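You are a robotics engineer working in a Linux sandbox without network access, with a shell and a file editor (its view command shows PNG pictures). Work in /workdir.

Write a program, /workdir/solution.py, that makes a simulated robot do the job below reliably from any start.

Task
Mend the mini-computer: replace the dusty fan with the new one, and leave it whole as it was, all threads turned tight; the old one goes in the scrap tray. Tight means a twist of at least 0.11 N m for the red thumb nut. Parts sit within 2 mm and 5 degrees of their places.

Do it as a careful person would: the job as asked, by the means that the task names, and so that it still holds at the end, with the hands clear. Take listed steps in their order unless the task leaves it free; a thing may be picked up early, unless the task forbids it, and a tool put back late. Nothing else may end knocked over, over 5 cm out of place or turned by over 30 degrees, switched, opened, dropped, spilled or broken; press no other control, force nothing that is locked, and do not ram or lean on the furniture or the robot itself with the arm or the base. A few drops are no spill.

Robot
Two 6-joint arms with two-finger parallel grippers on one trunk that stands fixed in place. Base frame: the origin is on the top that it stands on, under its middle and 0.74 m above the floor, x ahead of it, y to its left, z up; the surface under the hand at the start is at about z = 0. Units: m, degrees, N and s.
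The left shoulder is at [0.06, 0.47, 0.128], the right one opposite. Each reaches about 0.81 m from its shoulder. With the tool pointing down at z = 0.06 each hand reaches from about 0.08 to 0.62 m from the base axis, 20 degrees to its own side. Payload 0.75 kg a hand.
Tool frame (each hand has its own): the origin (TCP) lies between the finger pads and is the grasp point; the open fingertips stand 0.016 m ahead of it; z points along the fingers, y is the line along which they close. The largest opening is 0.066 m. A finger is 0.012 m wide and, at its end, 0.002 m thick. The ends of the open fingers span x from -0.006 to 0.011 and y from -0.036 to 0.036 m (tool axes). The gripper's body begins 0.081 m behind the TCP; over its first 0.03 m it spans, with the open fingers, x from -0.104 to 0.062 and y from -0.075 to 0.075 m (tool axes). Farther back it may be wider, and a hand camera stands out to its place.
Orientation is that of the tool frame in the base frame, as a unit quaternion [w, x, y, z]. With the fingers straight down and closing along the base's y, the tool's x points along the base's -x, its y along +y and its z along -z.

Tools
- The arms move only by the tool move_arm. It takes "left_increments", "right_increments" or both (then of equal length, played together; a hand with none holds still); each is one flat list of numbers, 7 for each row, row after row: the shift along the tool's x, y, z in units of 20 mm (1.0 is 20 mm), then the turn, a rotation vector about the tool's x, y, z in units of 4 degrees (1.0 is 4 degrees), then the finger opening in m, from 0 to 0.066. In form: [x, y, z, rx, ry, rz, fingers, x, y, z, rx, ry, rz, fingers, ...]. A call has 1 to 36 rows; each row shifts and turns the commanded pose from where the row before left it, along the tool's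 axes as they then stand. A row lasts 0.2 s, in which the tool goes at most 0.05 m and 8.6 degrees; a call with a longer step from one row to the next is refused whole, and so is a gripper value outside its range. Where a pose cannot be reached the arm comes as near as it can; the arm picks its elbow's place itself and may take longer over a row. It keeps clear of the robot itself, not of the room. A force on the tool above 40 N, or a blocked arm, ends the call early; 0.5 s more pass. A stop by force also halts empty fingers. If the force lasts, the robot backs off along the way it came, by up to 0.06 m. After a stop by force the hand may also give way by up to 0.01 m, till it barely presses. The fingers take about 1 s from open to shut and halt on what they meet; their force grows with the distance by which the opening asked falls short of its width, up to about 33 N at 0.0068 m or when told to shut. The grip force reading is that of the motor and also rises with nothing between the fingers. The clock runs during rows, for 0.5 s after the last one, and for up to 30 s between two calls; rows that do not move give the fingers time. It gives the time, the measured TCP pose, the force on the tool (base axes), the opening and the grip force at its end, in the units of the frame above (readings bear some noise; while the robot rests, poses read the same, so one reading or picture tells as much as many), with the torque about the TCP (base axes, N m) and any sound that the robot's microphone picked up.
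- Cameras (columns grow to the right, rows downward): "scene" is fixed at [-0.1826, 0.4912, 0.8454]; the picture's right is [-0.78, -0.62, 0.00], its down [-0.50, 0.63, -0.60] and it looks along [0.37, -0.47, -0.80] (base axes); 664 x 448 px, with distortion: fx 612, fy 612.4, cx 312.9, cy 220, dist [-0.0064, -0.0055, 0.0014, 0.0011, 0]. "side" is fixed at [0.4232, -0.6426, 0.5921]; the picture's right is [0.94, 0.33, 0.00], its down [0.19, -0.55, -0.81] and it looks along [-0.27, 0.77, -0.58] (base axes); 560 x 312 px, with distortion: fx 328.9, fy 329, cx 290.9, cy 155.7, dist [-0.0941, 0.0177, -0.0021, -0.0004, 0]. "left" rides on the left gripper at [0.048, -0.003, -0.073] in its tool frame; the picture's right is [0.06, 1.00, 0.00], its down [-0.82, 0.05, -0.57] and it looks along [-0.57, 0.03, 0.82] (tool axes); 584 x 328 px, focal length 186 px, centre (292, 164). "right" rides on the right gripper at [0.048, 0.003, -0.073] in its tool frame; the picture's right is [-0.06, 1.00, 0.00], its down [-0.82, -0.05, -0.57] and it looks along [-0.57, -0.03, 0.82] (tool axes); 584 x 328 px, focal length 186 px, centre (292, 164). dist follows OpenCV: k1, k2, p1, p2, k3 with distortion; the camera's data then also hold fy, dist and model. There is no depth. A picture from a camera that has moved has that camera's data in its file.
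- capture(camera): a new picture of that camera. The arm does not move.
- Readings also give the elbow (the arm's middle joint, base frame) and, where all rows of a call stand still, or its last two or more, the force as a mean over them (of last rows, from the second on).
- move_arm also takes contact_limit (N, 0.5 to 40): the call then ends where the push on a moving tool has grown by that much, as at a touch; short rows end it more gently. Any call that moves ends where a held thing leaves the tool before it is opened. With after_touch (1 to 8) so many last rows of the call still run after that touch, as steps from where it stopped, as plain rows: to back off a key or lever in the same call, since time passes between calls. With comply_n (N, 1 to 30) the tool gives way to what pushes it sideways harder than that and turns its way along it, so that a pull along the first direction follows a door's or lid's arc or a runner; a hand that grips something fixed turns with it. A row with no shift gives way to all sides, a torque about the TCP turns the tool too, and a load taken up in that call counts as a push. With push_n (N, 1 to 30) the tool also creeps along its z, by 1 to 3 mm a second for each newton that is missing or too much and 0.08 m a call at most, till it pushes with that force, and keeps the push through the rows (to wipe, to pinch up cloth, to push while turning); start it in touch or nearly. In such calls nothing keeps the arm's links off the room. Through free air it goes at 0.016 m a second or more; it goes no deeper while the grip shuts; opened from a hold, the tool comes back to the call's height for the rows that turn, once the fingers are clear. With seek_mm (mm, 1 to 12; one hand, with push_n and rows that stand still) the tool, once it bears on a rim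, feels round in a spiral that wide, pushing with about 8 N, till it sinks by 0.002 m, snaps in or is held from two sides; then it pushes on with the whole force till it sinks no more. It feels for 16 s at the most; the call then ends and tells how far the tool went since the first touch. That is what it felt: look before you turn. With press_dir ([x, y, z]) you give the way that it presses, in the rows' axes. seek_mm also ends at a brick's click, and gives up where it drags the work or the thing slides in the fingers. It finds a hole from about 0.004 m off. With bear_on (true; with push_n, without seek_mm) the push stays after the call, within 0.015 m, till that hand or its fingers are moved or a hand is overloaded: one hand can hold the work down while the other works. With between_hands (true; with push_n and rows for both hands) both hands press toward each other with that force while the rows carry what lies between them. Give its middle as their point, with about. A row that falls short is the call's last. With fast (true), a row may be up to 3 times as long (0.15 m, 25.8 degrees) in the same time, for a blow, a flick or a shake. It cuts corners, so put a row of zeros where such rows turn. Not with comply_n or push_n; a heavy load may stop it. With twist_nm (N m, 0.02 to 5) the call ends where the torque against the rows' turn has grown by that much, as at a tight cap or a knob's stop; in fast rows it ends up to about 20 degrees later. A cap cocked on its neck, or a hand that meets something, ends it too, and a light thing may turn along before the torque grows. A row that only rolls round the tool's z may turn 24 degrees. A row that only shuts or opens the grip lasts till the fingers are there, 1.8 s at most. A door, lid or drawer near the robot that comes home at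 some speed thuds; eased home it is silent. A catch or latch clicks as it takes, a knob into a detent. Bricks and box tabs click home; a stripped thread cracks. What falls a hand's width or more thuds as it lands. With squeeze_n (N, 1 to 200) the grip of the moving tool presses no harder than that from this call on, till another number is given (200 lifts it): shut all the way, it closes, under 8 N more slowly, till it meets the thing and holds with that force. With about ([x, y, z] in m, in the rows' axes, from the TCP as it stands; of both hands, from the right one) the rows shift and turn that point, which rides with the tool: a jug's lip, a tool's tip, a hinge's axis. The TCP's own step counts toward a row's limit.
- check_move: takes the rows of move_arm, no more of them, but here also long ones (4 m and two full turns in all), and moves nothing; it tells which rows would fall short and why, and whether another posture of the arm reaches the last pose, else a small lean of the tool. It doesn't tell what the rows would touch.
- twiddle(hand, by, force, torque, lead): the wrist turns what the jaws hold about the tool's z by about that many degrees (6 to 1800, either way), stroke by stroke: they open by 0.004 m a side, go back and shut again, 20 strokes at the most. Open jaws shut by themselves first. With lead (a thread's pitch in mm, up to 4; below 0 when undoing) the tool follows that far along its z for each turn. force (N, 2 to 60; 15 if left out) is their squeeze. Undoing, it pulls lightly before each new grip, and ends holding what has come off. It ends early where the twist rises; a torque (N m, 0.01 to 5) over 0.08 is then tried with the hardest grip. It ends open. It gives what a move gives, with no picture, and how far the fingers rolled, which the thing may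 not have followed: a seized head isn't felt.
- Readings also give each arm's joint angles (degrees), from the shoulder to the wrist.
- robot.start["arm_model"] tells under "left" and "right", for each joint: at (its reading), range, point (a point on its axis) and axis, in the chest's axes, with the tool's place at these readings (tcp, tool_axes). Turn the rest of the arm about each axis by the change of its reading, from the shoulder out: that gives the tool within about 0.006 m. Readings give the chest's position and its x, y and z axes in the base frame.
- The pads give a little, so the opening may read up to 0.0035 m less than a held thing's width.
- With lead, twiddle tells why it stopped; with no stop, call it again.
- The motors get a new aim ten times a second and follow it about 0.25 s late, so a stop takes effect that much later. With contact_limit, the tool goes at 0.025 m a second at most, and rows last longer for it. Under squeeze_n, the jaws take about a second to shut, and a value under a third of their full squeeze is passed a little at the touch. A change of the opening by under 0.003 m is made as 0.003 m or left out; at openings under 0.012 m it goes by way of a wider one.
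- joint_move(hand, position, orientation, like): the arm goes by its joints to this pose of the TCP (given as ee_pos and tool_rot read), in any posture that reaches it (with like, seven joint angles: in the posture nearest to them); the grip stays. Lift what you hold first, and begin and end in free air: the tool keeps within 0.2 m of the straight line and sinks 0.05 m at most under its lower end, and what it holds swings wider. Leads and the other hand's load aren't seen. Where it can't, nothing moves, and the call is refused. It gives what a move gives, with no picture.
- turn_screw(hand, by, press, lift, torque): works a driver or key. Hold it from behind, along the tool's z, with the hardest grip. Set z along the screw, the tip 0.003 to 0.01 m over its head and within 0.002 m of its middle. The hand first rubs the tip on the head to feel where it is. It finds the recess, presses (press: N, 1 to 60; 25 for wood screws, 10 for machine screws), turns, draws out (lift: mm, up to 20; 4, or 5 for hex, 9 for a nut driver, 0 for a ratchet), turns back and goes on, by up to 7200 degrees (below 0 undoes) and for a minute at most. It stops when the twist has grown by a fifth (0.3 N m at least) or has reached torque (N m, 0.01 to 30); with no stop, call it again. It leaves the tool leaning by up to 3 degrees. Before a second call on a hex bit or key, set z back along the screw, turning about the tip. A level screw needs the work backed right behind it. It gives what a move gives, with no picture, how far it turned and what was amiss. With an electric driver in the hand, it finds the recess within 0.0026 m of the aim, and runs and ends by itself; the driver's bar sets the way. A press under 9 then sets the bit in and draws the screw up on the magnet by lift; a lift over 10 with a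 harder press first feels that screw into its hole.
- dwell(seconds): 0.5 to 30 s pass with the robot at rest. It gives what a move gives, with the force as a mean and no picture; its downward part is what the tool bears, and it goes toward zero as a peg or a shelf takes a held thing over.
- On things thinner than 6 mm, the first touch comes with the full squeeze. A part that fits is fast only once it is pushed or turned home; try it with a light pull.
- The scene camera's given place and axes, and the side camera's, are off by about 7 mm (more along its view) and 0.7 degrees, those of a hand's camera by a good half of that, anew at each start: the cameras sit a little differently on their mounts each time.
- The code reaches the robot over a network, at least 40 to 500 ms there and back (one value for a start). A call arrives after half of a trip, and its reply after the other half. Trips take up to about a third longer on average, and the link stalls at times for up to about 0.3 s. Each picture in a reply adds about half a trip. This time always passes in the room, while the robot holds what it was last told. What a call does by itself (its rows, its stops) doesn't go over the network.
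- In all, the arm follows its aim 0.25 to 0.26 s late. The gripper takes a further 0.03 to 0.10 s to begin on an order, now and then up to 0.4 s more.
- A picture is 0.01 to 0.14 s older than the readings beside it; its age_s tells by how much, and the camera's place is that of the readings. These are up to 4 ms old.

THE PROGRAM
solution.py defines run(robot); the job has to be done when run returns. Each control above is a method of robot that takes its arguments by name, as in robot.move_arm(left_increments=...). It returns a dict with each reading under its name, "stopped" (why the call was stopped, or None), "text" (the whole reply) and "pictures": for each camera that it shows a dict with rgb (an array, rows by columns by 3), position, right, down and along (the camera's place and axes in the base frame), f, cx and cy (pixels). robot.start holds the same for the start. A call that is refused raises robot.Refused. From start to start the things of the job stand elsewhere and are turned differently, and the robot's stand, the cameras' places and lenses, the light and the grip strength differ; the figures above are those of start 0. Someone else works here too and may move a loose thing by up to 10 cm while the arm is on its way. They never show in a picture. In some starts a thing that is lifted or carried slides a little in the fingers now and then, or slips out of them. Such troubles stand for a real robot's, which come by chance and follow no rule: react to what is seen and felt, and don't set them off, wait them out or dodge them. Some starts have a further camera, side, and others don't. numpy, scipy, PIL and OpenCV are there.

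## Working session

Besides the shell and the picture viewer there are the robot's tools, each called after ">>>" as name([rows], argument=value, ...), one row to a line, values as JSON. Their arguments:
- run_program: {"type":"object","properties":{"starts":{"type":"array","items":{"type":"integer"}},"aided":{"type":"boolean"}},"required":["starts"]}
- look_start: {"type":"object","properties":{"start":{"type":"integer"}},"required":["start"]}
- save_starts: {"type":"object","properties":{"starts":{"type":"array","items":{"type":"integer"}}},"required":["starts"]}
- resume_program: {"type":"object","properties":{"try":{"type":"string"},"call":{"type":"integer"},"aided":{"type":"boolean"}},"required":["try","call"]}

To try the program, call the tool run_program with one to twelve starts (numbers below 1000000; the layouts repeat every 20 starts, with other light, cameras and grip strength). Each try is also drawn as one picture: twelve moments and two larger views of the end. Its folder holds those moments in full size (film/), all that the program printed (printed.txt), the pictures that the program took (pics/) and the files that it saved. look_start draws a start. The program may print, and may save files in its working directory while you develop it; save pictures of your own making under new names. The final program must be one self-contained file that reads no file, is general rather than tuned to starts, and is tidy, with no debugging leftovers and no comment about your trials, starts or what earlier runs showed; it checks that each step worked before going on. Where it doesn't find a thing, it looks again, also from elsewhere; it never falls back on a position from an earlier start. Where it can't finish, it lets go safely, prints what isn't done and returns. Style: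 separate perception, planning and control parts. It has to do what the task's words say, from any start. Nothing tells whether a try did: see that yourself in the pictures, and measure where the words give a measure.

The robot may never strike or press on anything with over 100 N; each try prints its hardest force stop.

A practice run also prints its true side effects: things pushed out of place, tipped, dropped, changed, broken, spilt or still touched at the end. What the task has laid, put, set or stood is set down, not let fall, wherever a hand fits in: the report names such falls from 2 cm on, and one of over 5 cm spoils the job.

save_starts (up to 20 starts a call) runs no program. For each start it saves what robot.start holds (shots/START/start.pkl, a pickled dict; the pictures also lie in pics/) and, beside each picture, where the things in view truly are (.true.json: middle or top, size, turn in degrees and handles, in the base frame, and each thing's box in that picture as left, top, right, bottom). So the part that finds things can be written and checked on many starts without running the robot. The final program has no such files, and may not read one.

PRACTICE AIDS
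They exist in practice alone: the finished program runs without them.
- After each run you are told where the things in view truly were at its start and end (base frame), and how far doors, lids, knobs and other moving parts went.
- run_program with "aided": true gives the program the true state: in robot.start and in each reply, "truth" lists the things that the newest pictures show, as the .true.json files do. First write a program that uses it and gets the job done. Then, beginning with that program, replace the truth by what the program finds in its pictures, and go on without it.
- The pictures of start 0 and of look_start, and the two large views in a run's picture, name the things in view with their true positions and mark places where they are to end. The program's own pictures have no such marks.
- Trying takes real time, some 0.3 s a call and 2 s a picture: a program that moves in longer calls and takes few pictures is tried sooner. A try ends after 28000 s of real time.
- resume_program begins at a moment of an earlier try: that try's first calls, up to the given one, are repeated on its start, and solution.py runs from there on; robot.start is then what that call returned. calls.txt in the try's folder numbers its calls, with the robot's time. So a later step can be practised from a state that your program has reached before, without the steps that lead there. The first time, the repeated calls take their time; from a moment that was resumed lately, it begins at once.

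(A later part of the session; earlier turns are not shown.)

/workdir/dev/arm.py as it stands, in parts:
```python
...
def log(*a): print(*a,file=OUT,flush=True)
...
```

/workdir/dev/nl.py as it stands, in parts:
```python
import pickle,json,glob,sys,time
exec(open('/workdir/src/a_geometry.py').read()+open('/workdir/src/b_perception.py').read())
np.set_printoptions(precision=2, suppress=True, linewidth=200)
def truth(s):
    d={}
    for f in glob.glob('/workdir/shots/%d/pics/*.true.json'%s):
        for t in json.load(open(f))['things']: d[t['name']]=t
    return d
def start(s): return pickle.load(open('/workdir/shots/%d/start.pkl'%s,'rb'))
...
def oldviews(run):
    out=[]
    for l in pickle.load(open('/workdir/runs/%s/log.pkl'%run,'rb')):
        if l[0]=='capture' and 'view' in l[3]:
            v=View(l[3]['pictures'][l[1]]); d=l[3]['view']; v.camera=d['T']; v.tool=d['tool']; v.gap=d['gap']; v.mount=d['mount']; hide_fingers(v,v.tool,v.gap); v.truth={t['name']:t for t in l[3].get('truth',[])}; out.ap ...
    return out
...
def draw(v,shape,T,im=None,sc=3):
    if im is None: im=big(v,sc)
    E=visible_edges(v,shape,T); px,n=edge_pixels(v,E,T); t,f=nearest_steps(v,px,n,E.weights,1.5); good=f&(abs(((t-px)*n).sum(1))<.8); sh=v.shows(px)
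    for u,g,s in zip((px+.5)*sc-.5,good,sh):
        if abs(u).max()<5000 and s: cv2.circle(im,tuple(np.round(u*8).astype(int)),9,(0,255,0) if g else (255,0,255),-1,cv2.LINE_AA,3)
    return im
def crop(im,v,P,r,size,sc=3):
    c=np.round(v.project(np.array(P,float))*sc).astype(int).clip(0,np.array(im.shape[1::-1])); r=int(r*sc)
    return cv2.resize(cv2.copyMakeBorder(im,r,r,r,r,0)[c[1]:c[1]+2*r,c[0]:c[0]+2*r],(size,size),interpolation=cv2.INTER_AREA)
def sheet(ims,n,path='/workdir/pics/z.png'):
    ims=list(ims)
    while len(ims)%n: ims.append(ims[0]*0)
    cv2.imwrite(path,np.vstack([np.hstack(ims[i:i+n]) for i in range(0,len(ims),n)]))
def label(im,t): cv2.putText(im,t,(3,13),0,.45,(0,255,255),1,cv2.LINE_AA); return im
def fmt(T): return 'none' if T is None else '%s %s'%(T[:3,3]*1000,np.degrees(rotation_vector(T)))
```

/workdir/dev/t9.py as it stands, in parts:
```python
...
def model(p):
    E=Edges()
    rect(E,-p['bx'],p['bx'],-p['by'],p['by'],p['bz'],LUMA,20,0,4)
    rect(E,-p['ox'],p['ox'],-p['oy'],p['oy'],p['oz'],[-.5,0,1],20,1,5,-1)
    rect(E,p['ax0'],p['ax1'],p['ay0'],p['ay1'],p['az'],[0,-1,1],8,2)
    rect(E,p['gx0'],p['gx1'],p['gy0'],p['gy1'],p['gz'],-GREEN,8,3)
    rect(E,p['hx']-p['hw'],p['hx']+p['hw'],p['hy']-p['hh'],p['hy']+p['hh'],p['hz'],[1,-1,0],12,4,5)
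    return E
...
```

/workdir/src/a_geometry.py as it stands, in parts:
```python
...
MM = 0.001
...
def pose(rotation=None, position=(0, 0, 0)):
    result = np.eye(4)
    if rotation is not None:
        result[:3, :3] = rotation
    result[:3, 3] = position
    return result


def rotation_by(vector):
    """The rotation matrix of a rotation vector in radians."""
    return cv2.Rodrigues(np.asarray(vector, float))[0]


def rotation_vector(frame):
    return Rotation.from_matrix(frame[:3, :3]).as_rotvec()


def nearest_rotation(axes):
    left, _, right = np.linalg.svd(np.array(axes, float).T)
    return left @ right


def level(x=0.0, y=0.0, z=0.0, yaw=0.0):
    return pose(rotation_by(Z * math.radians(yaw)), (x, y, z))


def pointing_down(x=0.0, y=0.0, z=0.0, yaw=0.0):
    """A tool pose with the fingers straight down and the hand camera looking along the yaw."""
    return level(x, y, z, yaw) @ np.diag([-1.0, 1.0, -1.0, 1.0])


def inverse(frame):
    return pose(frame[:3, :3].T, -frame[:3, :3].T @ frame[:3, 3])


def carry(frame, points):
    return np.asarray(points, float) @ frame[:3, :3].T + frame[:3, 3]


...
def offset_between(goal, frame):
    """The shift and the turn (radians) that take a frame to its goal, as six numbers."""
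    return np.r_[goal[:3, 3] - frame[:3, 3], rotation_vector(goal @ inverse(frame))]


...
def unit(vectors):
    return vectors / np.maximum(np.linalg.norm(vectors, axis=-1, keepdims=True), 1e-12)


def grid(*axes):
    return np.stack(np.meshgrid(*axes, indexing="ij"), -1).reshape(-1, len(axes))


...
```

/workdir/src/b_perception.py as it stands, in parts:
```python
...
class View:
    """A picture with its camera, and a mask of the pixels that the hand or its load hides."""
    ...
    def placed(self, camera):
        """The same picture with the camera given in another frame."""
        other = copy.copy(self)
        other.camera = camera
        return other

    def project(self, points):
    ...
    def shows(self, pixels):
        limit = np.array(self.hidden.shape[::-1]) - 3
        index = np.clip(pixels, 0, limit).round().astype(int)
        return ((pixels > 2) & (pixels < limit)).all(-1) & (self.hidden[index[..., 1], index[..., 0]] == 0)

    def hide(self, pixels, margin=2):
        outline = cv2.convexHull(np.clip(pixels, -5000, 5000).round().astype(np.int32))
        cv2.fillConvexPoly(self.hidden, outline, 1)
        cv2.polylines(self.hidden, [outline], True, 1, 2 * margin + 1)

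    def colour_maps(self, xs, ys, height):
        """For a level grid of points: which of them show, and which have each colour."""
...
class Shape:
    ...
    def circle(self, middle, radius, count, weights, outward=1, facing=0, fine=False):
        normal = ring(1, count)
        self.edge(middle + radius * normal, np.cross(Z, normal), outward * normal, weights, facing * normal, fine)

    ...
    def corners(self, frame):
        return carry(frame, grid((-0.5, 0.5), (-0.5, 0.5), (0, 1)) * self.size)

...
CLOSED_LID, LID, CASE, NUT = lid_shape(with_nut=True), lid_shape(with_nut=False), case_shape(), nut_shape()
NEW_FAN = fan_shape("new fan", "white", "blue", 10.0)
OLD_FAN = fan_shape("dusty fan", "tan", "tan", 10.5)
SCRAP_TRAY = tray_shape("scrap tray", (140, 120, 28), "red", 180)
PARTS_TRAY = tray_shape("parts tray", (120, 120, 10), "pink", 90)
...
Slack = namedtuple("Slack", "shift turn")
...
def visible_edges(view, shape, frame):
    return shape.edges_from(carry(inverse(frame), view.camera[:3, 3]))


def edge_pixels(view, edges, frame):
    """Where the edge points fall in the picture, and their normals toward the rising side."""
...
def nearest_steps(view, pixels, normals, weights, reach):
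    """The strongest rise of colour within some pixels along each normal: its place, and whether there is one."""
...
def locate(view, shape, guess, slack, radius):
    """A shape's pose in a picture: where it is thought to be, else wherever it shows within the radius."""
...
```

View /workdir/pics/z.png

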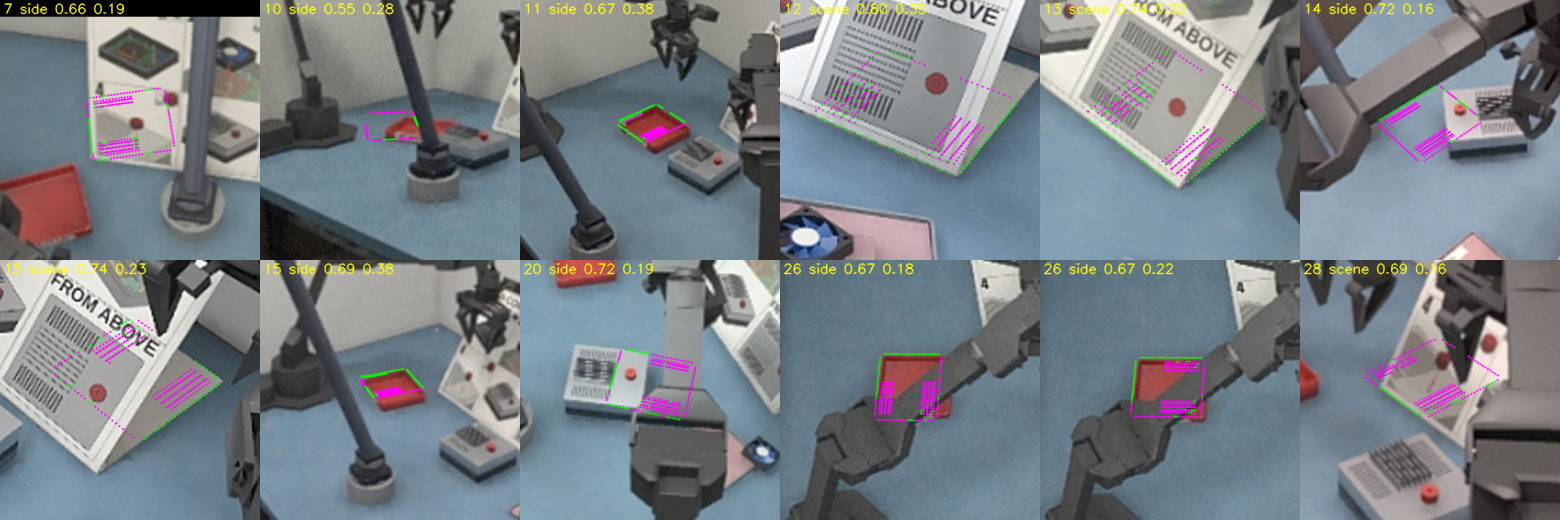

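```bash
cd /workdir/dev; cat > t18.py <<'EOF'
from nl import *
U=oldviews('010_start0'); W=oldviews('009_start0'); Q=oldviews('011_start0')
ims=[]
def t(v,sh,g,sl,rad,r,name):
    t0=time.time(); f=locate(v,sh,g,sl,rad); print(name,'%.2f %d'%(f.share,f.count),fmt(f.frame),'%.1fs'%(time.time()-t0))
    if r: ims.append(label(crop(draw(v,sh,f.frame),v,carry(f.frame,sh.top*Z),r,380),name))
    return f
C=level(.205,.008,0,-30)
for i in (0,1,2,3,4,5,9,10,11,12,13,14,15):
    v=U[i]
    if i in(3,4,5):
        w=v.placed(v.mount); f=t(w,OLD_FAN,pointing_down(0,0,.02),Slack((.005,.002,.005),(2,6,2)),.01,60 if i==4 else 0,'held fan')
        v.hide(v.project(OLD_FAN.corners(v.tool@f.frame)))
    f=t(v,CASE,C,Slack(.015,4),.12,150 if i in(4,) else 0,'case%d'%i)
    if i<3:
        g=t(v,OLD_FAN,f.frame@level(-.016,0,.023),Slack(.005,4),.02,50 if i==1 else 0,'old fan'); print('    in case',fmt(inverse(f.frame)@g.frame))
for i in range(16,22): t(U[i],NEW_FAN,level(.37,-.2,.008),Slack(.012,(12,12,5)),.12,50 if i in(16,17,19) else 0,'new fan%d'%i)
for i in (7,8): t(U[i],OLD_FAN,level(.3,.0,0),Slack(.008,3),.12,0,'old on table')
for i in (10,11,12,13): t(W[i].placed(W[i].mount),NUT,pointing_down(0,0,.02),Slack((.005,.001,.004),(2,5,1)),.01,25 if i==13 else 0,'held nut')
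t(W[14],NUT,level(.28,0,0),Slack(.005,2),.12,25,'nut')
for i in (1,2,3,4,5,6):
    f=t(W[i],CLOSED_LID,level(.2,0,.027,-30),Slack(.015,4),.12,0,'closed lid'); g=t(W[i],NUT,f.frame@level(.04,0,.023),Slack(.003,1),.01,25 if i==4 else 0,'nut on');  print('    on lid',fmt(inverse(f.frame)@g.frame))
G=inverse(pointing_down(-.005,0,.041,180))
for v in (W[18],W[19],W[20],Q[4],Q[5]): t(v.placed(v.mount),LID,G,Slack((.005,.002,.005),(2,5,2)),.01,150 if v is Q[5] else 0,'held lid')
t(Q[3],LID,level(.1,-.18,0,100),Slack(.015,4),.12,100,'lid')
t(Q[5],SCRAP_TRAY,level(.25,.3,0,0),Slack(.015,3),.12,0,'scrap')
t(U[16],PARTS_TRAY,level(.35,-.2,0,0),Slack(.015,3),.15,100,'tray')
sheet(ims,4)
EOF
python3 t18.py
```

```text
case0 0.98 106 [199.57   3.23   0.03] [  0.7    0.08 -33.2 ] 0.2s
old fan 0.71 97 [186.43  11.99  23.04] [  0.08  -0.67 -32.91] 0.6s
    in case [-15.89   0.4   22.93] [-0.38 -0.88  0.29]
case1 0.97 74 [199.16   3.25  -0.59] [  0.03   0.21 -33.1 ] 0.2s
old fan 0.65 89 [185.87  12.11  22.71] [  0.28  -0.65 -33.08] 0.4s
    in case [-16.06   0.15  23.24] [ 0.47 -0.75  0.02]
case2 1.00 69 [198.82   3.29  -0.42] [  0.05   0.34 -33.07] 0.2s
old fan 0.61 83 [185.63  12.05  23.  ] [  0.46   0.8  -33.5 ] 0.3s
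    in case [-15.97   0.12  23.33] [ 0.26  0.55 -0.42]
held fan 0.60 68 [-0.59 -0.1  19.55] [  0.25 178.32   0.03] 0.3s
case3 0.97 64 [198.94   3.52  -0.41] [  0.05   0.28 -33.22] 0.2s
held fan 0.55 62 [-0.25 -0.16 19.52] [   0.05 -179.42   -0.58] 0.3s
case4 1.00 69 [199.15   3.36  -0.72] [  0.05  -0.04 -33.2 ] 0.2s
held fan 0.73 82 [-0.4  -0.06 19.21] [  0.4  179.83  -0.14] 0.2s
case5 1.00 71 [199.39   3.46  -0.59] [  0.08   0.23 -33.13] 0.3s
case9 0.98 119 [199.66   3.24   0.07] [  0.57   0.66 -33.25] 0.2s
case10 0.98 92 [199.21   3.53  -0.51] [  0.2    0.28 -33.19] 0.2s
case11 0.99 87 [199.1    3.4   -0.59] [  0.14   0.16 -33.21] 0.2s
case12 0.94 142 [199.72   3.39  -0.38] [  0.77  -0.41 -33.3 ] 0.2s
case13 0.96 134 [199.42   3.52  -0.66] [  0.45  -0.57 -33.21] 0.2s
case14 0.98 141 [199.91   3.13  -0.18] [ -0.11  -0.54 -33.39] 0.2s
case15 0.94 123 [199.28   3.36  -0.3 ] [  0.1   -0.13 -33.26] 0.2s
new fan16 0.98 131 [ 376.17 -216.46    6.71] [-1.01 17.72 21.56] 0.1s
new fan17 1.00 134 [ 376.1  -216.23    7.01] [-1.   18.33 21.39] 0.3s
new fan18 0.98 129 [ 376.3  -216.5     6.25] [-0.77 18.28 21.37] 0.3s
new fan19 0.98 131 [ 375.94 -215.94    6.76] [-0.8  18.53 21.36] 0.2s
new fan20 0.97 130 [ 376.07 -216.75    6.71] [-1.42 17.83 21.4 ] 0.3s
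new fan21 0.98 132 [ 375.93 -216.13    6.92] [-1.11 18.52 21.45] 0.2s
old on table 0.88 119 [328.94  49.31  -0.83] [-0.08  0.06 60.68] 0.3s
old on table 0.94 128 [329.36  48.7   -0.5 ] [ 0.14 -0.1  60.41] 0.2s
held nut 0.95 40 [-6.86 -0.56 28.94] [ -0.01 178.64   1.42] 0.0s
held nut 1.00 43 [-8.32 -0.74 32.  ] [ -0.01 177.96   1.17] 0.0s
held nut 0.95 40 [-5.06 -0.48 26.43] [ -0.   178.52   0.9 ] 0.0s
held nut 0.98 40 [-5.25 -0.4  26.18] [ -0.01 177.47   0.31] 0.0s
nut 0.89 47 [304.55 -30.6   -6.38] [ 0.29 -2.24  0.  ] 0.1s
closed lid 0.99 170 [200.28   5.7   27.17] [  0.05  -0.27 -31.07] 0.0s
nut on 0.89 48 [234.   -20.1   37.19] [ -0.33  -0.31 -31.07] 0.0s
    on lid [42.24 -4.67  9.85] [-0.34 -0.14 -0.  ]
closed lid 0.99 128 [199.64   6.15  27.18] [  0.1    0.   -31.62] 0.3s
nut on 0.92 49 [233.1  -20.86  38.26] [ -0.04   0.04 -31.62] 0.0s
    on lid [42.65 -5.44 11.12] [-0.14  0.   -0.  ]
closed lid 1.00 108 [199.27   6.32  26.77] [  0.16   0.14 -31.7 ] 0.3s
nut on 0.87 46 [232.91 -19.74  41.65] [  0.02   0.25 -31.7 ] 0.0s
    on lid [42.27 -4.46 15.02] [-0.17  0.07  0.  ]
closed lid 1.00 118 [199.46   5.34  26.65] [ -0.03  -0.09 -31.39] 0.0s
nut on 0.89 47 [233.06 -20.32  42.52] [  0.07  -0.13 -31.39] 0.0s
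    on lid [42.07 -4.4  15.8 ] [ 0.11 -0.01 -0.  ]
closed lid 1.00 111 [199.36   4.36  27.15] [  0.03   0.06 -32.71] 0.0s
nut on 0.91 48 [232.55 -22.91  42.51] [-0.15 -0.09  0.  ] 0.1s
    on lid [42.65 -5.02 15.41] [-0.15 -0.19 32.71]
closed lid 0.99 117 [199.63   4.24  26.98] [ -0.07   0.03 -32.76] 0.0s
nut on 0.85 46 [232.67 -23.3   42.48] [ -0.31  -0.21 -32.76] 0.0s
    on lid [42.68 -5.3  15.5 ] [-0.16 -0.29  0.  ]
held lid 0.68 83 [ 4.26 -0.09 39.  ] [-179.97    0.08   -0.16] 0.4s
held lid 0.67 81 [ 4.24 -0.11 39.02] [179.94  -0.1    0.22] 0.4s
held lid 0.67 81 [ 4.24 -0.1  39.02] [179.96  -0.09   0.23] 0.4s
held lid 0.72 87 [ 3.91 -0.25 42.14] [-179.65    0.3    -0.47] 0.4s
held lid 0.72 87 [ 3.88 -0.23 42.15] [-179.79    0.34   -0.52] 0.4s
lid 1.00 265 [ 144.75 -222.48    0.27] [  0.05  -0.16 -33.44] 0.3s
scrap 1.00 33 [266.61 296.5   20.  ] [  2.02  -0.67 -14.07] 0.2s
tray 0.87 40 [ 298.17 -182.23  -17.22] [ 0.01  0.39 13.6 ] 0.2s
```

View /workdir/pics/z.png

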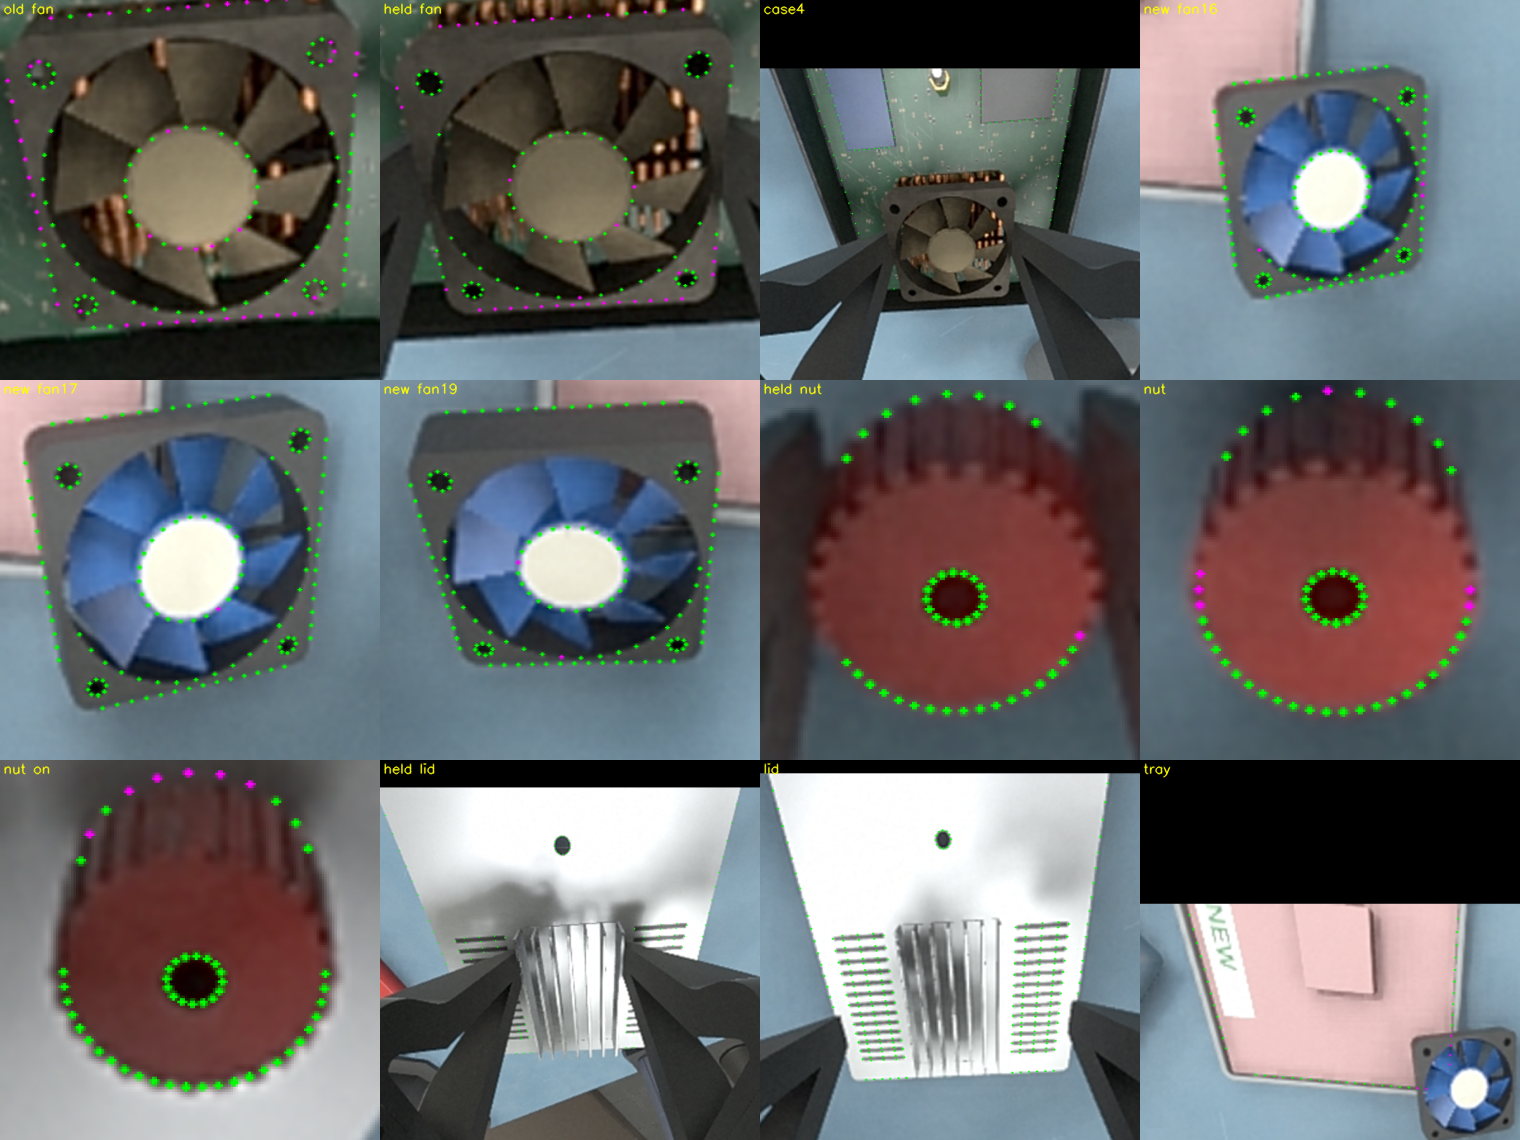

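```bash
cd /workdir/src; cat > c_planning.py <<'EOF'
# ---------------------------------------------------------------------------------------------------------------------
# Planning
# ---------------------------------------------------------------------------------------------------------------------

TURNING_JOINTS = [0, 1, 3, 4, 5, 6]
SHOULDER, ELBOW, WRIST, ROLL = 1, 2, [3, 4, 5], 5


class Linkage:
    """The kinematics of one arm, from the robot's own model of it."""

    def __init__(self, model, chest):
        self.home = np.radians(model["at"])[TURNING_JOINTS]
        self.limits = np.radians(model["range"])[TURNING_JOINTS]
        self.axes = unit(np.array(model["axis"])[TURNING_JOINTS]) @ chest[:3, :3].T
        self.pivots = carry(chest, np.array(model["point"])[TURNING_JOINTS])
        self.home_tool = chest @ pose(nearest_rotation(model["tool_axes"]), model["tcp"])
        self.roll_sense = np.sign(self.axes[ROLL] @ self.home_tool[:3, 2])

    def tool_and_jacobian(self, joints):
        moved, axes, pivots = np.eye(4), [], []
        for axis, pivot, angle in zip(self.axes, self.pivots, joints - self.home):
            axes.append(moved[:3, :3] @ axis)
            pivots.append(carry(moved, pivot))
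            turn = rotation_by(axis * angle)
            moved = moved @ pose(turn, pivot - turn @ pivot)
        tool = moved @ self.home_tool
        return tool, np.c_[np.cross(axes, tool[:3, 3] - pivots), axes].T

    def tool(self, joints):
        return self.tool_and_jacobian(joints)[0]

    def solve(self, goal, joints):
        for _ in range(30):
            tool, jacobian = self.tool_and_jacobian(joints)
            error = offset_between(goal, tool)
            if abs(error).max() < 1e-6:
                break
            step = np.linalg.solve(jacobian.T @ jacobian + 1e-7 * np.eye(6), jacobian.T @ error)
            joints = joints + step * min(1.0, 0.3 / abs(step).max())
        return joints

    def bearing(self, frame):
        away = frame[:3, 3] - self.pivots[0]
        return math.degrees(math.atan2(away[1], away[0]))

    def posture(self, goal):
        """The joint angles, elbow up, that put the tool at a goal."""
        joints = np.radians([self.axes[0, 2] * self.bearing(goal), 20, 75, 0, 85, 0])
        joints[ROLL] = self.roll_sense * rotation_vector(inverse(self.tool(joints)) @ goal)[2]
        return (self.solve(goal, joints) + math.pi) % (2 * math.pi) - math.pi

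    def upright(self, frame, height, roll=0.0):
        """The tool pointing down above a frame, with the wrist rolled by an angle about the tool's z."""
        return pointing_down(frame[0, 3], frame[1, 3], frame[2, 3] + height, self.bearing(frame) - roll)

    def ease(self, goal):
        """How comfortably a goal is reached, in degrees of spare joint travel; below zero it is out of reach."""
        joints = self.posture(goal)
        if abs(offset_between(goal, self.tool(joints))).max() > MM:
            return -90.0
        spare = np.degrees(np.minimum(joints - self.limits[:, 0], self.limits[:, 1] - joints))
        return float(min(spare[ELBOW] - 20, 3 * (spare.min() - 5), 50))


class Bench:
    """A map of where the bare table has been seen."""

    CELL = 5 * MM
    XS, YS = np.arange(-0.2, 0.65, CELL), np.arange(-0.55, 0.55, CELL)
    TRUNK = 0.13

    def __init__(self):
        self.bare = np.zeros((len(self.XS), len(self.YS)), bool)

    def add(self, view):
        table = view.colour_maps(self.XS, self.YS, 0.0)[1]["table"].astype(np.uint8)
        table = cv2.morphologyEx(cv2.medianBlur(table, 3), cv2.MORPH_OPEN, np.ones((5, 5), np.uint8))
        self.bare |= table > 0

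    def cells(self, points):
        index = ((points[:, :2] - (self.XS[0], self.YS[0])) / self.CELL).round().astype(np.int32)
        return index.clip(0, np.array(self.bare.shape) - 1)

    def depth_in_clutter(self, points):
        """How far the worst of some points lies from any bare table; large only behind tall things."""
        depth = cv2.distanceTransform((~self.bare).astype(np.uint8), cv2.DIST_L2, 5) * self.CELL
        return float(depth[tuple(self.cells(points).T)].max())

    def spots(self, radius, near, footprints):
        """Level frames where a thing of some radius can stand: roomy and close ones first."""
        free = np.pad(self.bare[1:-1, 1:-1], 1).astype(np.uint8)
        for corners in footprints:
            cv2.fillConvexPoly(free, cv2.convexHull(self.cells(corners)[:, ::-1]), 0)
        room = cv2.distanceTransform(free, cv2.DIST_L2, 5)[::2, ::2].ravel() * self.CELL - radius
        places = grid(self.XS[::2], self.YS[::2])
        way = places - near[:2, 3]
        share = (-(way @ near[:2, 3]) / (way ** 2).sum(1).clip(1e-9)).clip(0, 1)
        past_trunk = np.linalg.norm(near[:2, 3] + share[:, None] * way, axis=1)
        usable = (room > 0) & (past_trunk > min(self.TRUNK, np.linalg.norm(near[:2, 3]) - 0.01))
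        merit = np.minimum(room, 0.04) - 0.08 * np.linalg.norm(way, axis=1)
        return [level(*places[k]) for k in np.argsort(-merit) if usable[k]]


EOF
cd ../dev; sed -i "s#+open('/workdir/src/b_perception.py').read())#+open('/workdir/src/b_perception.py').read()+open('/workdir/src/c_planning.py').read())#" nl.py; cat > t19.py <<'EOF'
from nl import *
st=start(0); ch=pose(nearest_rotation(st['chest axes']),st['chest position'])
L={s:Linkage(st['arm_model'][s],ch) for s in('left','right')}
for s,l in L.items():
    print(s,l.roll_sense,np.degrees(l.posture(l.upright(level(.3,0),.07,100))))
for z in (.02,.07,.11,.15,.2): print(z,[round(L['right'].ease(L['right'].upright(level(.06,-.47+r),z))) for r in (.15,.2,.3,.4,.5,.53,.55,.57,.59,.61)])
ims=[]
for s in range(20):
    st=start(s); tr={**truth(s),**truth(s+20)}; P=lambda n: level(*tr[n]['centre'][:2],0,tr[n]['yaw'])
    d=lambda p: (lambda q:np.hypot(max(abs(q[0])-.21,0),max(abs(q[1])-.0965,0)))(carry(inverse(P('mini-computer leaflet')),p))
    C=P('mini-computer')
    print(s,'leaflet to fan %.3f nut %.3f scrap %.3f'%(d(P('new fan')[:3,3]),d(carry(C,(.04,0,0))),d(P('scrap tray')[:3,3])),'lid ease',[round(l.ease(C@pointing_down(-.008,0,.1,180))) for l in L.values()],'nut',[round(l.ease(l.upright(C@level(.04),.1))) for l in L.values()],'hs',[round(l.ease(l.upright(C@level(-.016),.1))) for l in L.values()])
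    b=Bench(); b.add(View(st['pictures']['scene'])); im=np.dstack([b.bare*90]*3).astype(np.uint8); b.add(View(st['pictures']['side'])); im[...,0]=b.bare*200
    F=[sh.corners(P(n)) for sh,n in((CASE,'mini-computer'),(NEW_FAN,'new fan'),(SCRAP_TRAY,'scrap tray'),(PARTS_TRAY,'new parts tray'))]
    for c in F+[carry(P('mini-computer leaflet'),grid((-.21,.21),(-.0965,.0965),[0]))]: cv2.polylines(im,[cv2.convexHull(b.cells(c)[:,::-1].copy())],True,(0,0,255),1)
    sp=b.spots(.09,C,F)
    if sp: cv2.circle(im,tuple(int(x) for x in b.cells(sp[0][None,:3,3])[0][::-1]),18,(0,255,0),1)
    ims.append(label(cv2.resize(im[::-1,::-1].copy(),None,fx=1.4,fy=1.4),str(s)))
sheet(ims,5)
EOF
python3 t19.py
```

```text
left -1.0 [  62.94   38.34   62.51   -0.05   79.13 -100.04]
right 1.0 [62.95 38.45 62.3   0.05 79.24 99.94]
0.02 [1, 9, 29, 50, 50, 44, 35, 24, 8, -90]
0.07 [7, 15, 33, 50, 50, 39, 30, 17, -90, -90]
0.11 [13, 20, 38, 50, 46, 34, 23, 7, -90, -90]
0.15 [19, 26, 43, 50, 40, 26, 13, -90, -90, -90]
0.2 [28, 35, 50, 50, 29, 10, -90, -90, -90, -90]
0 leaflet to fan 0.087 nut 0.201 scrap 0.163 lid ease [50, 49] nut [44, 50] hs [50, 48]
1 leaflet to fan 0.175 nut 0.224 scrap 0.149 lid ease [43, 50] nut [21, 50] hs [46, 50]
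2 leaflet to fan 0.223 nut 0.207 scrap 0.178 lid ease [49, -90] nut [50, -90] hs [48, -90]
3 leaflet to fan 0.066 nut 0.198 scrap 0.147 lid ease [12, 17] nut [50, 42] hs [50, 10]
4 leaflet to fan 0.211 nut 0.203 scrap 0.094 lid ease [-20, 37] nut [50, 50] hs [50, 33]
5 leaflet to fan 0.195 nut 0.262 scrap 0.087 lid ease [29, 50] nut [-90, 50] hs [32, 50]
6 leaflet to fan 0.163 nut 0.269 scrap 0.166 lid ease [44, 50] nut [24, 50] hs [47, 50]Traceback (most recent call last):
  File "/workdir/dev/t19.py", line 12, in <module>
    print(s,'leaflet to fan %.3f nut %.3f scrap %.3f'%(d(P('new fan')[:3,3]),d(carry(C,(.04,0,0))),d(P('scrap tray')[:3,3])),'lid ease',[round(l.ease(C@pointing_down(-.008,0,.1,180))) for l in L.values()],'nut',[round(l.ease(l.upright(C@level(.04),.1))) for l in L.values()],'hs',[round(l.ease(l.upright(C@level(-.016),.1))) for l in L.values()])
                                                       ~^^^^^^^^^^^^^^^^^^^^
  File "/workdir/dev/t19.py", line 10, in <lambda>
    d=lambda p: (lambda q:np.hypot(max(abs(q[0])-.21,0),max(abs(q[1])-.0965,0)))(carry(inverse(P('mini-computer leaflet')),p))
                                                                                               ~^^^^^^^^^^^^^^^^^^^^^^^^^
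  File "/workdir/dev/t19.py", line 9, in <lambda>
    st=start(s); tr={**truth(s),**truth(s+20)}; P=lambda n: level(*tr[n]['centre'][:2],0,tr[n]['yaw'])
                                                                   ~~^^^
KeyError: 'mini-computer leaflet'
```

View /workdir/pics/z.png

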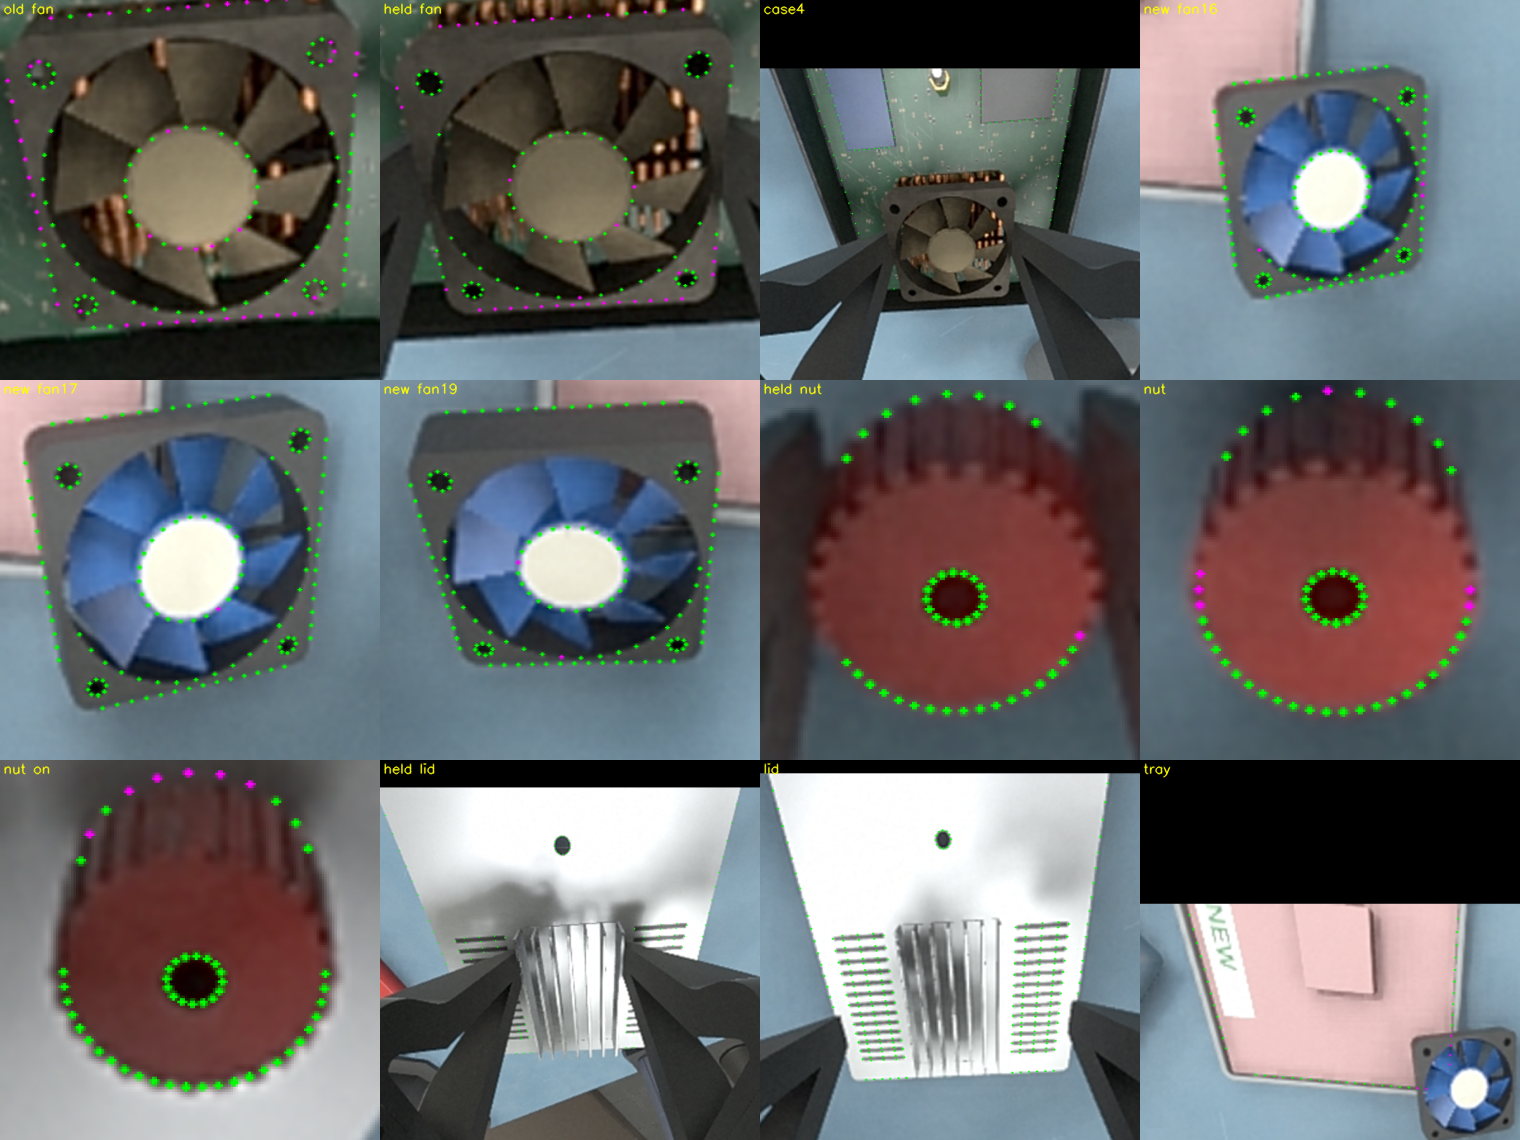

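```bash
cd /workdir/dev; sed -i "s/    d=lambda p:/    tr.setdefault('mini-computer leaflet',dict(centre=[-.4,0],yaw=90))\n    d=lambda p:/" t19.py; python3 t19.py | tail -13
```

```text
7 leaflet to fan 0.404 nut 0.526 scrap 0.345 lid ease [50, 8] nut [50, 28] hs [50, 50]
8 leaflet to fan 0.122 nut 0.131 scrap 0.165 lid ease [22, 31] nut [-90, 50] hs [26, 28]
9 leaflet to fan 0.106 nut 0.107 scrap 0.167 lid ease [39, -90] nut [25, 20] hs [41, -90]
10 leaflet to fan 0.114 nut 0.181 scrap 0.175 lid ease [27, -9] nut [50, 33] hs [50, -90]
11 leaflet to fan 0.134 nut 0.125 scrap 0.164 lid ease [41, -90] nut [38, -7] hs [50, -90]
12 leaflet to fan 0.163 nut 0.280 scrap 0.176 lid ease [25, 50] nut [-90, 50] hs [29, 50]
13 leaflet to fan 0.192 nut 0.095 scrap 0.150 lid ease [11, 37] nut [41, 50] hs [50, 34]
14 leaflet to fan 0.122 nut 0.241 scrap 0.131 lid ease [50, 1] nut [50, 28] hs [50, -90]
15 leaflet to fan 0.172 nut 0.100 scrap 0.113 lid ease [23, 50] nut [-6, 50] hs [37, 50]
16 leaflet to fan 0.162 nut 0.277 scrap 0.152 lid ease [50, 38] nut [50, 47] hs [50, 36]
17 leaflet to fan 0.073 nut 0.272 scrap 0.175 lid ease [50, 34] nut [50, 49] hs [50, 31]
18 leaflet to fan 0.159 nut 0.260 scrap 0.181 lid ease [-25, 50] nut [43, 50] hs [50, 47]
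19 leaflet to fan 0.067 nut 0.180 scrap 0.207 lid ease [-29, 50] nut [-90, 50] hs [36, 50]
```

View /workdir/pics/z.png

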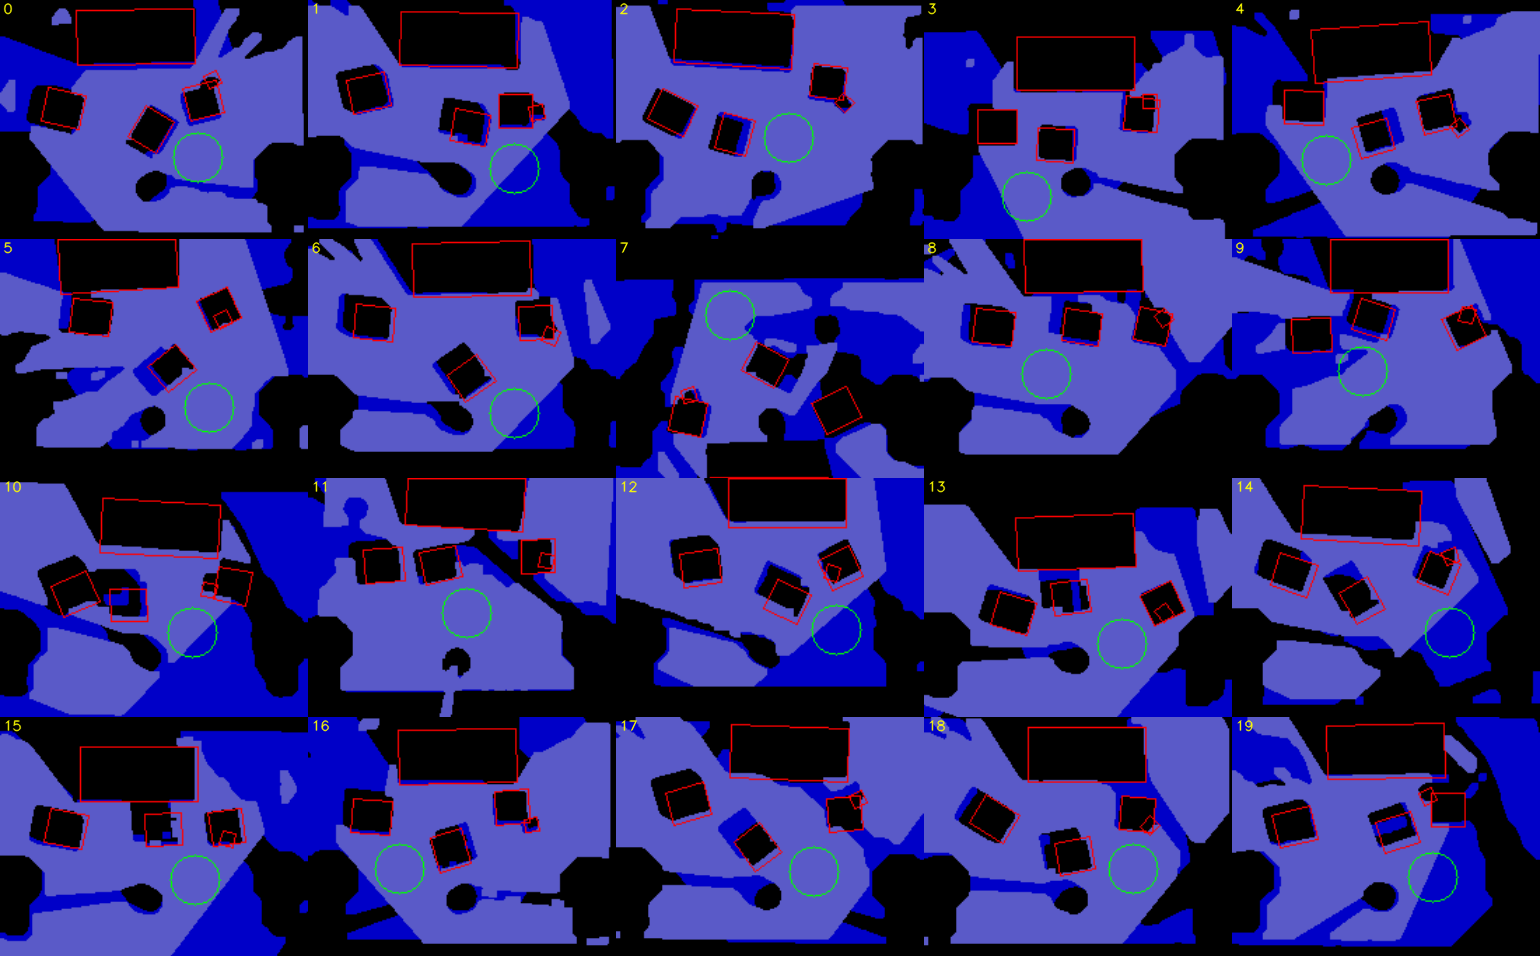

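```bash
cd /workdir/dev; cat > t20.py <<'EOF'
from nl import *
def stats(v,T):
    E=visible_edges(v,NUT,T); px,n=edge_pixels(v,E,T); t,f=nearest_steps(v,px,n,E.weights,2.5); f&=v.shows(px)
    px2=v.project(carry(T,E.point+MM*unit(E.point*[1,1,0]))); per=((px2-px)*n).sum(1); r=((t-px)*n).sum(1)/per
    g=[(E.point[:,2]>.01)&~E.fine,E.point[:,2]<.01,E.fine]
    return [np.median(r[m&f]) if (m&f).any() else np.nan for m in g]
for s in (0,1,3,7,8):
    L=pickle.load(open('/workdir/runs/003_start%d/log.pkl'%s,'rb')); out=[]
    tr=truth(s)['mini-computer']; C=level(*tr['centre'][:2],.027,tr['yaw'])
    def walk(x):
        if isinstance(x,dict):
            if 'rgb' in x: yield x
            else:
                for y in x.values(): yield from walk(y)
        elif isinstance(x,(list,tuple)):
            for y in x: yield from walk(y)
    for p in walk(L):
        v=View(p)
        if v.hidden.shape!=(328,584) or v.camera[2,3]>.24: continue
        f=locate(v,CLOSED_LID,C,Slack(.015,5),.1)
        if f.share>.7 and f.count>100: out.append([v.camera[2,3]]+stats(v,f.frame@level(.04,0,.023)))
    out=np.array(out); print(s,len(out),np.nanmean(out,0),np.nanstd(out,0))
EOF
python3 t20.py; grep -h -o "short[^|]*" ../runs/00[2-8]*/out.txt ../runs/00[2-8]*/printed.txt 2>/dev/null | sort | uniq -c | head -5; python3 - <<'EOF'
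import pickle,glob
seen=set()
for f in glob.glob('/workdir/runs/*/log.pkl'):
    for l in pickle.load(open(f,'rb')):
        r=l[-1] if isinstance(l,(tuple,list)) else l
        if isinstance(r,dict) and 'text' in r:
            for t in r['text'].split('\n'):
                k=t.split(':')[0]
                if k not in seen and not k.startswith(('left_','right_','chest')): seen.add(k); print(t[:250])
EOF
```

```text
0 29 [ 0.21 -0.68 -1.53 -0.14] [0.01 0.1  0.3  0.15]
1 30 [ 0.21 -0.92 -1.32 -0.28] [0.01 0.29 0.39 0.3 ]
3 30 [ 0.21 -0.66 -1.28 -0.12] [0.01 0.21 0.43 0.11]
7 30 [ 0.21 -0.87 -1.31 -0.25] [0.01 0.16 0.37 0.23]
8 30 [ 0.2  -0.65 -1.32 -0.13] [0.01 0.18 0.45 0.18]
      2 short: row 1, 2 (row 1: the arm is stretched; short by 0.055 m and 0.0 degrees; no clear posture reaches the last pose from here)
t: 3.7
left joints allow a turn about the tool's z of: [190.0, -150.0]
right joints allow a turn about the tool's z of: [100.0, -240.0]
taken
fingers rolled: -240.0
strokes: 3
stopped: the jaws are shut, and hold nothing
left hand out of reach, approached as far as the arm can: row 6 (row 6: joint 6 at its end (1 is at the shoulder); short by 0.001 m and 7.0 degrees)
right hand out of reach, approached as far as the arm can: row 6 (row 6: joint 6 at its end (1 is at the shoulder); short by 0.001 m and 7.0 degrees)
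the left upper arm leant on something, up to 23 N
stops so far: 1
stopped in row 15 (left hand): the arm was blocked; the commanded pose is now the measured one
the left upper arm leant on something, up to 17 N
```

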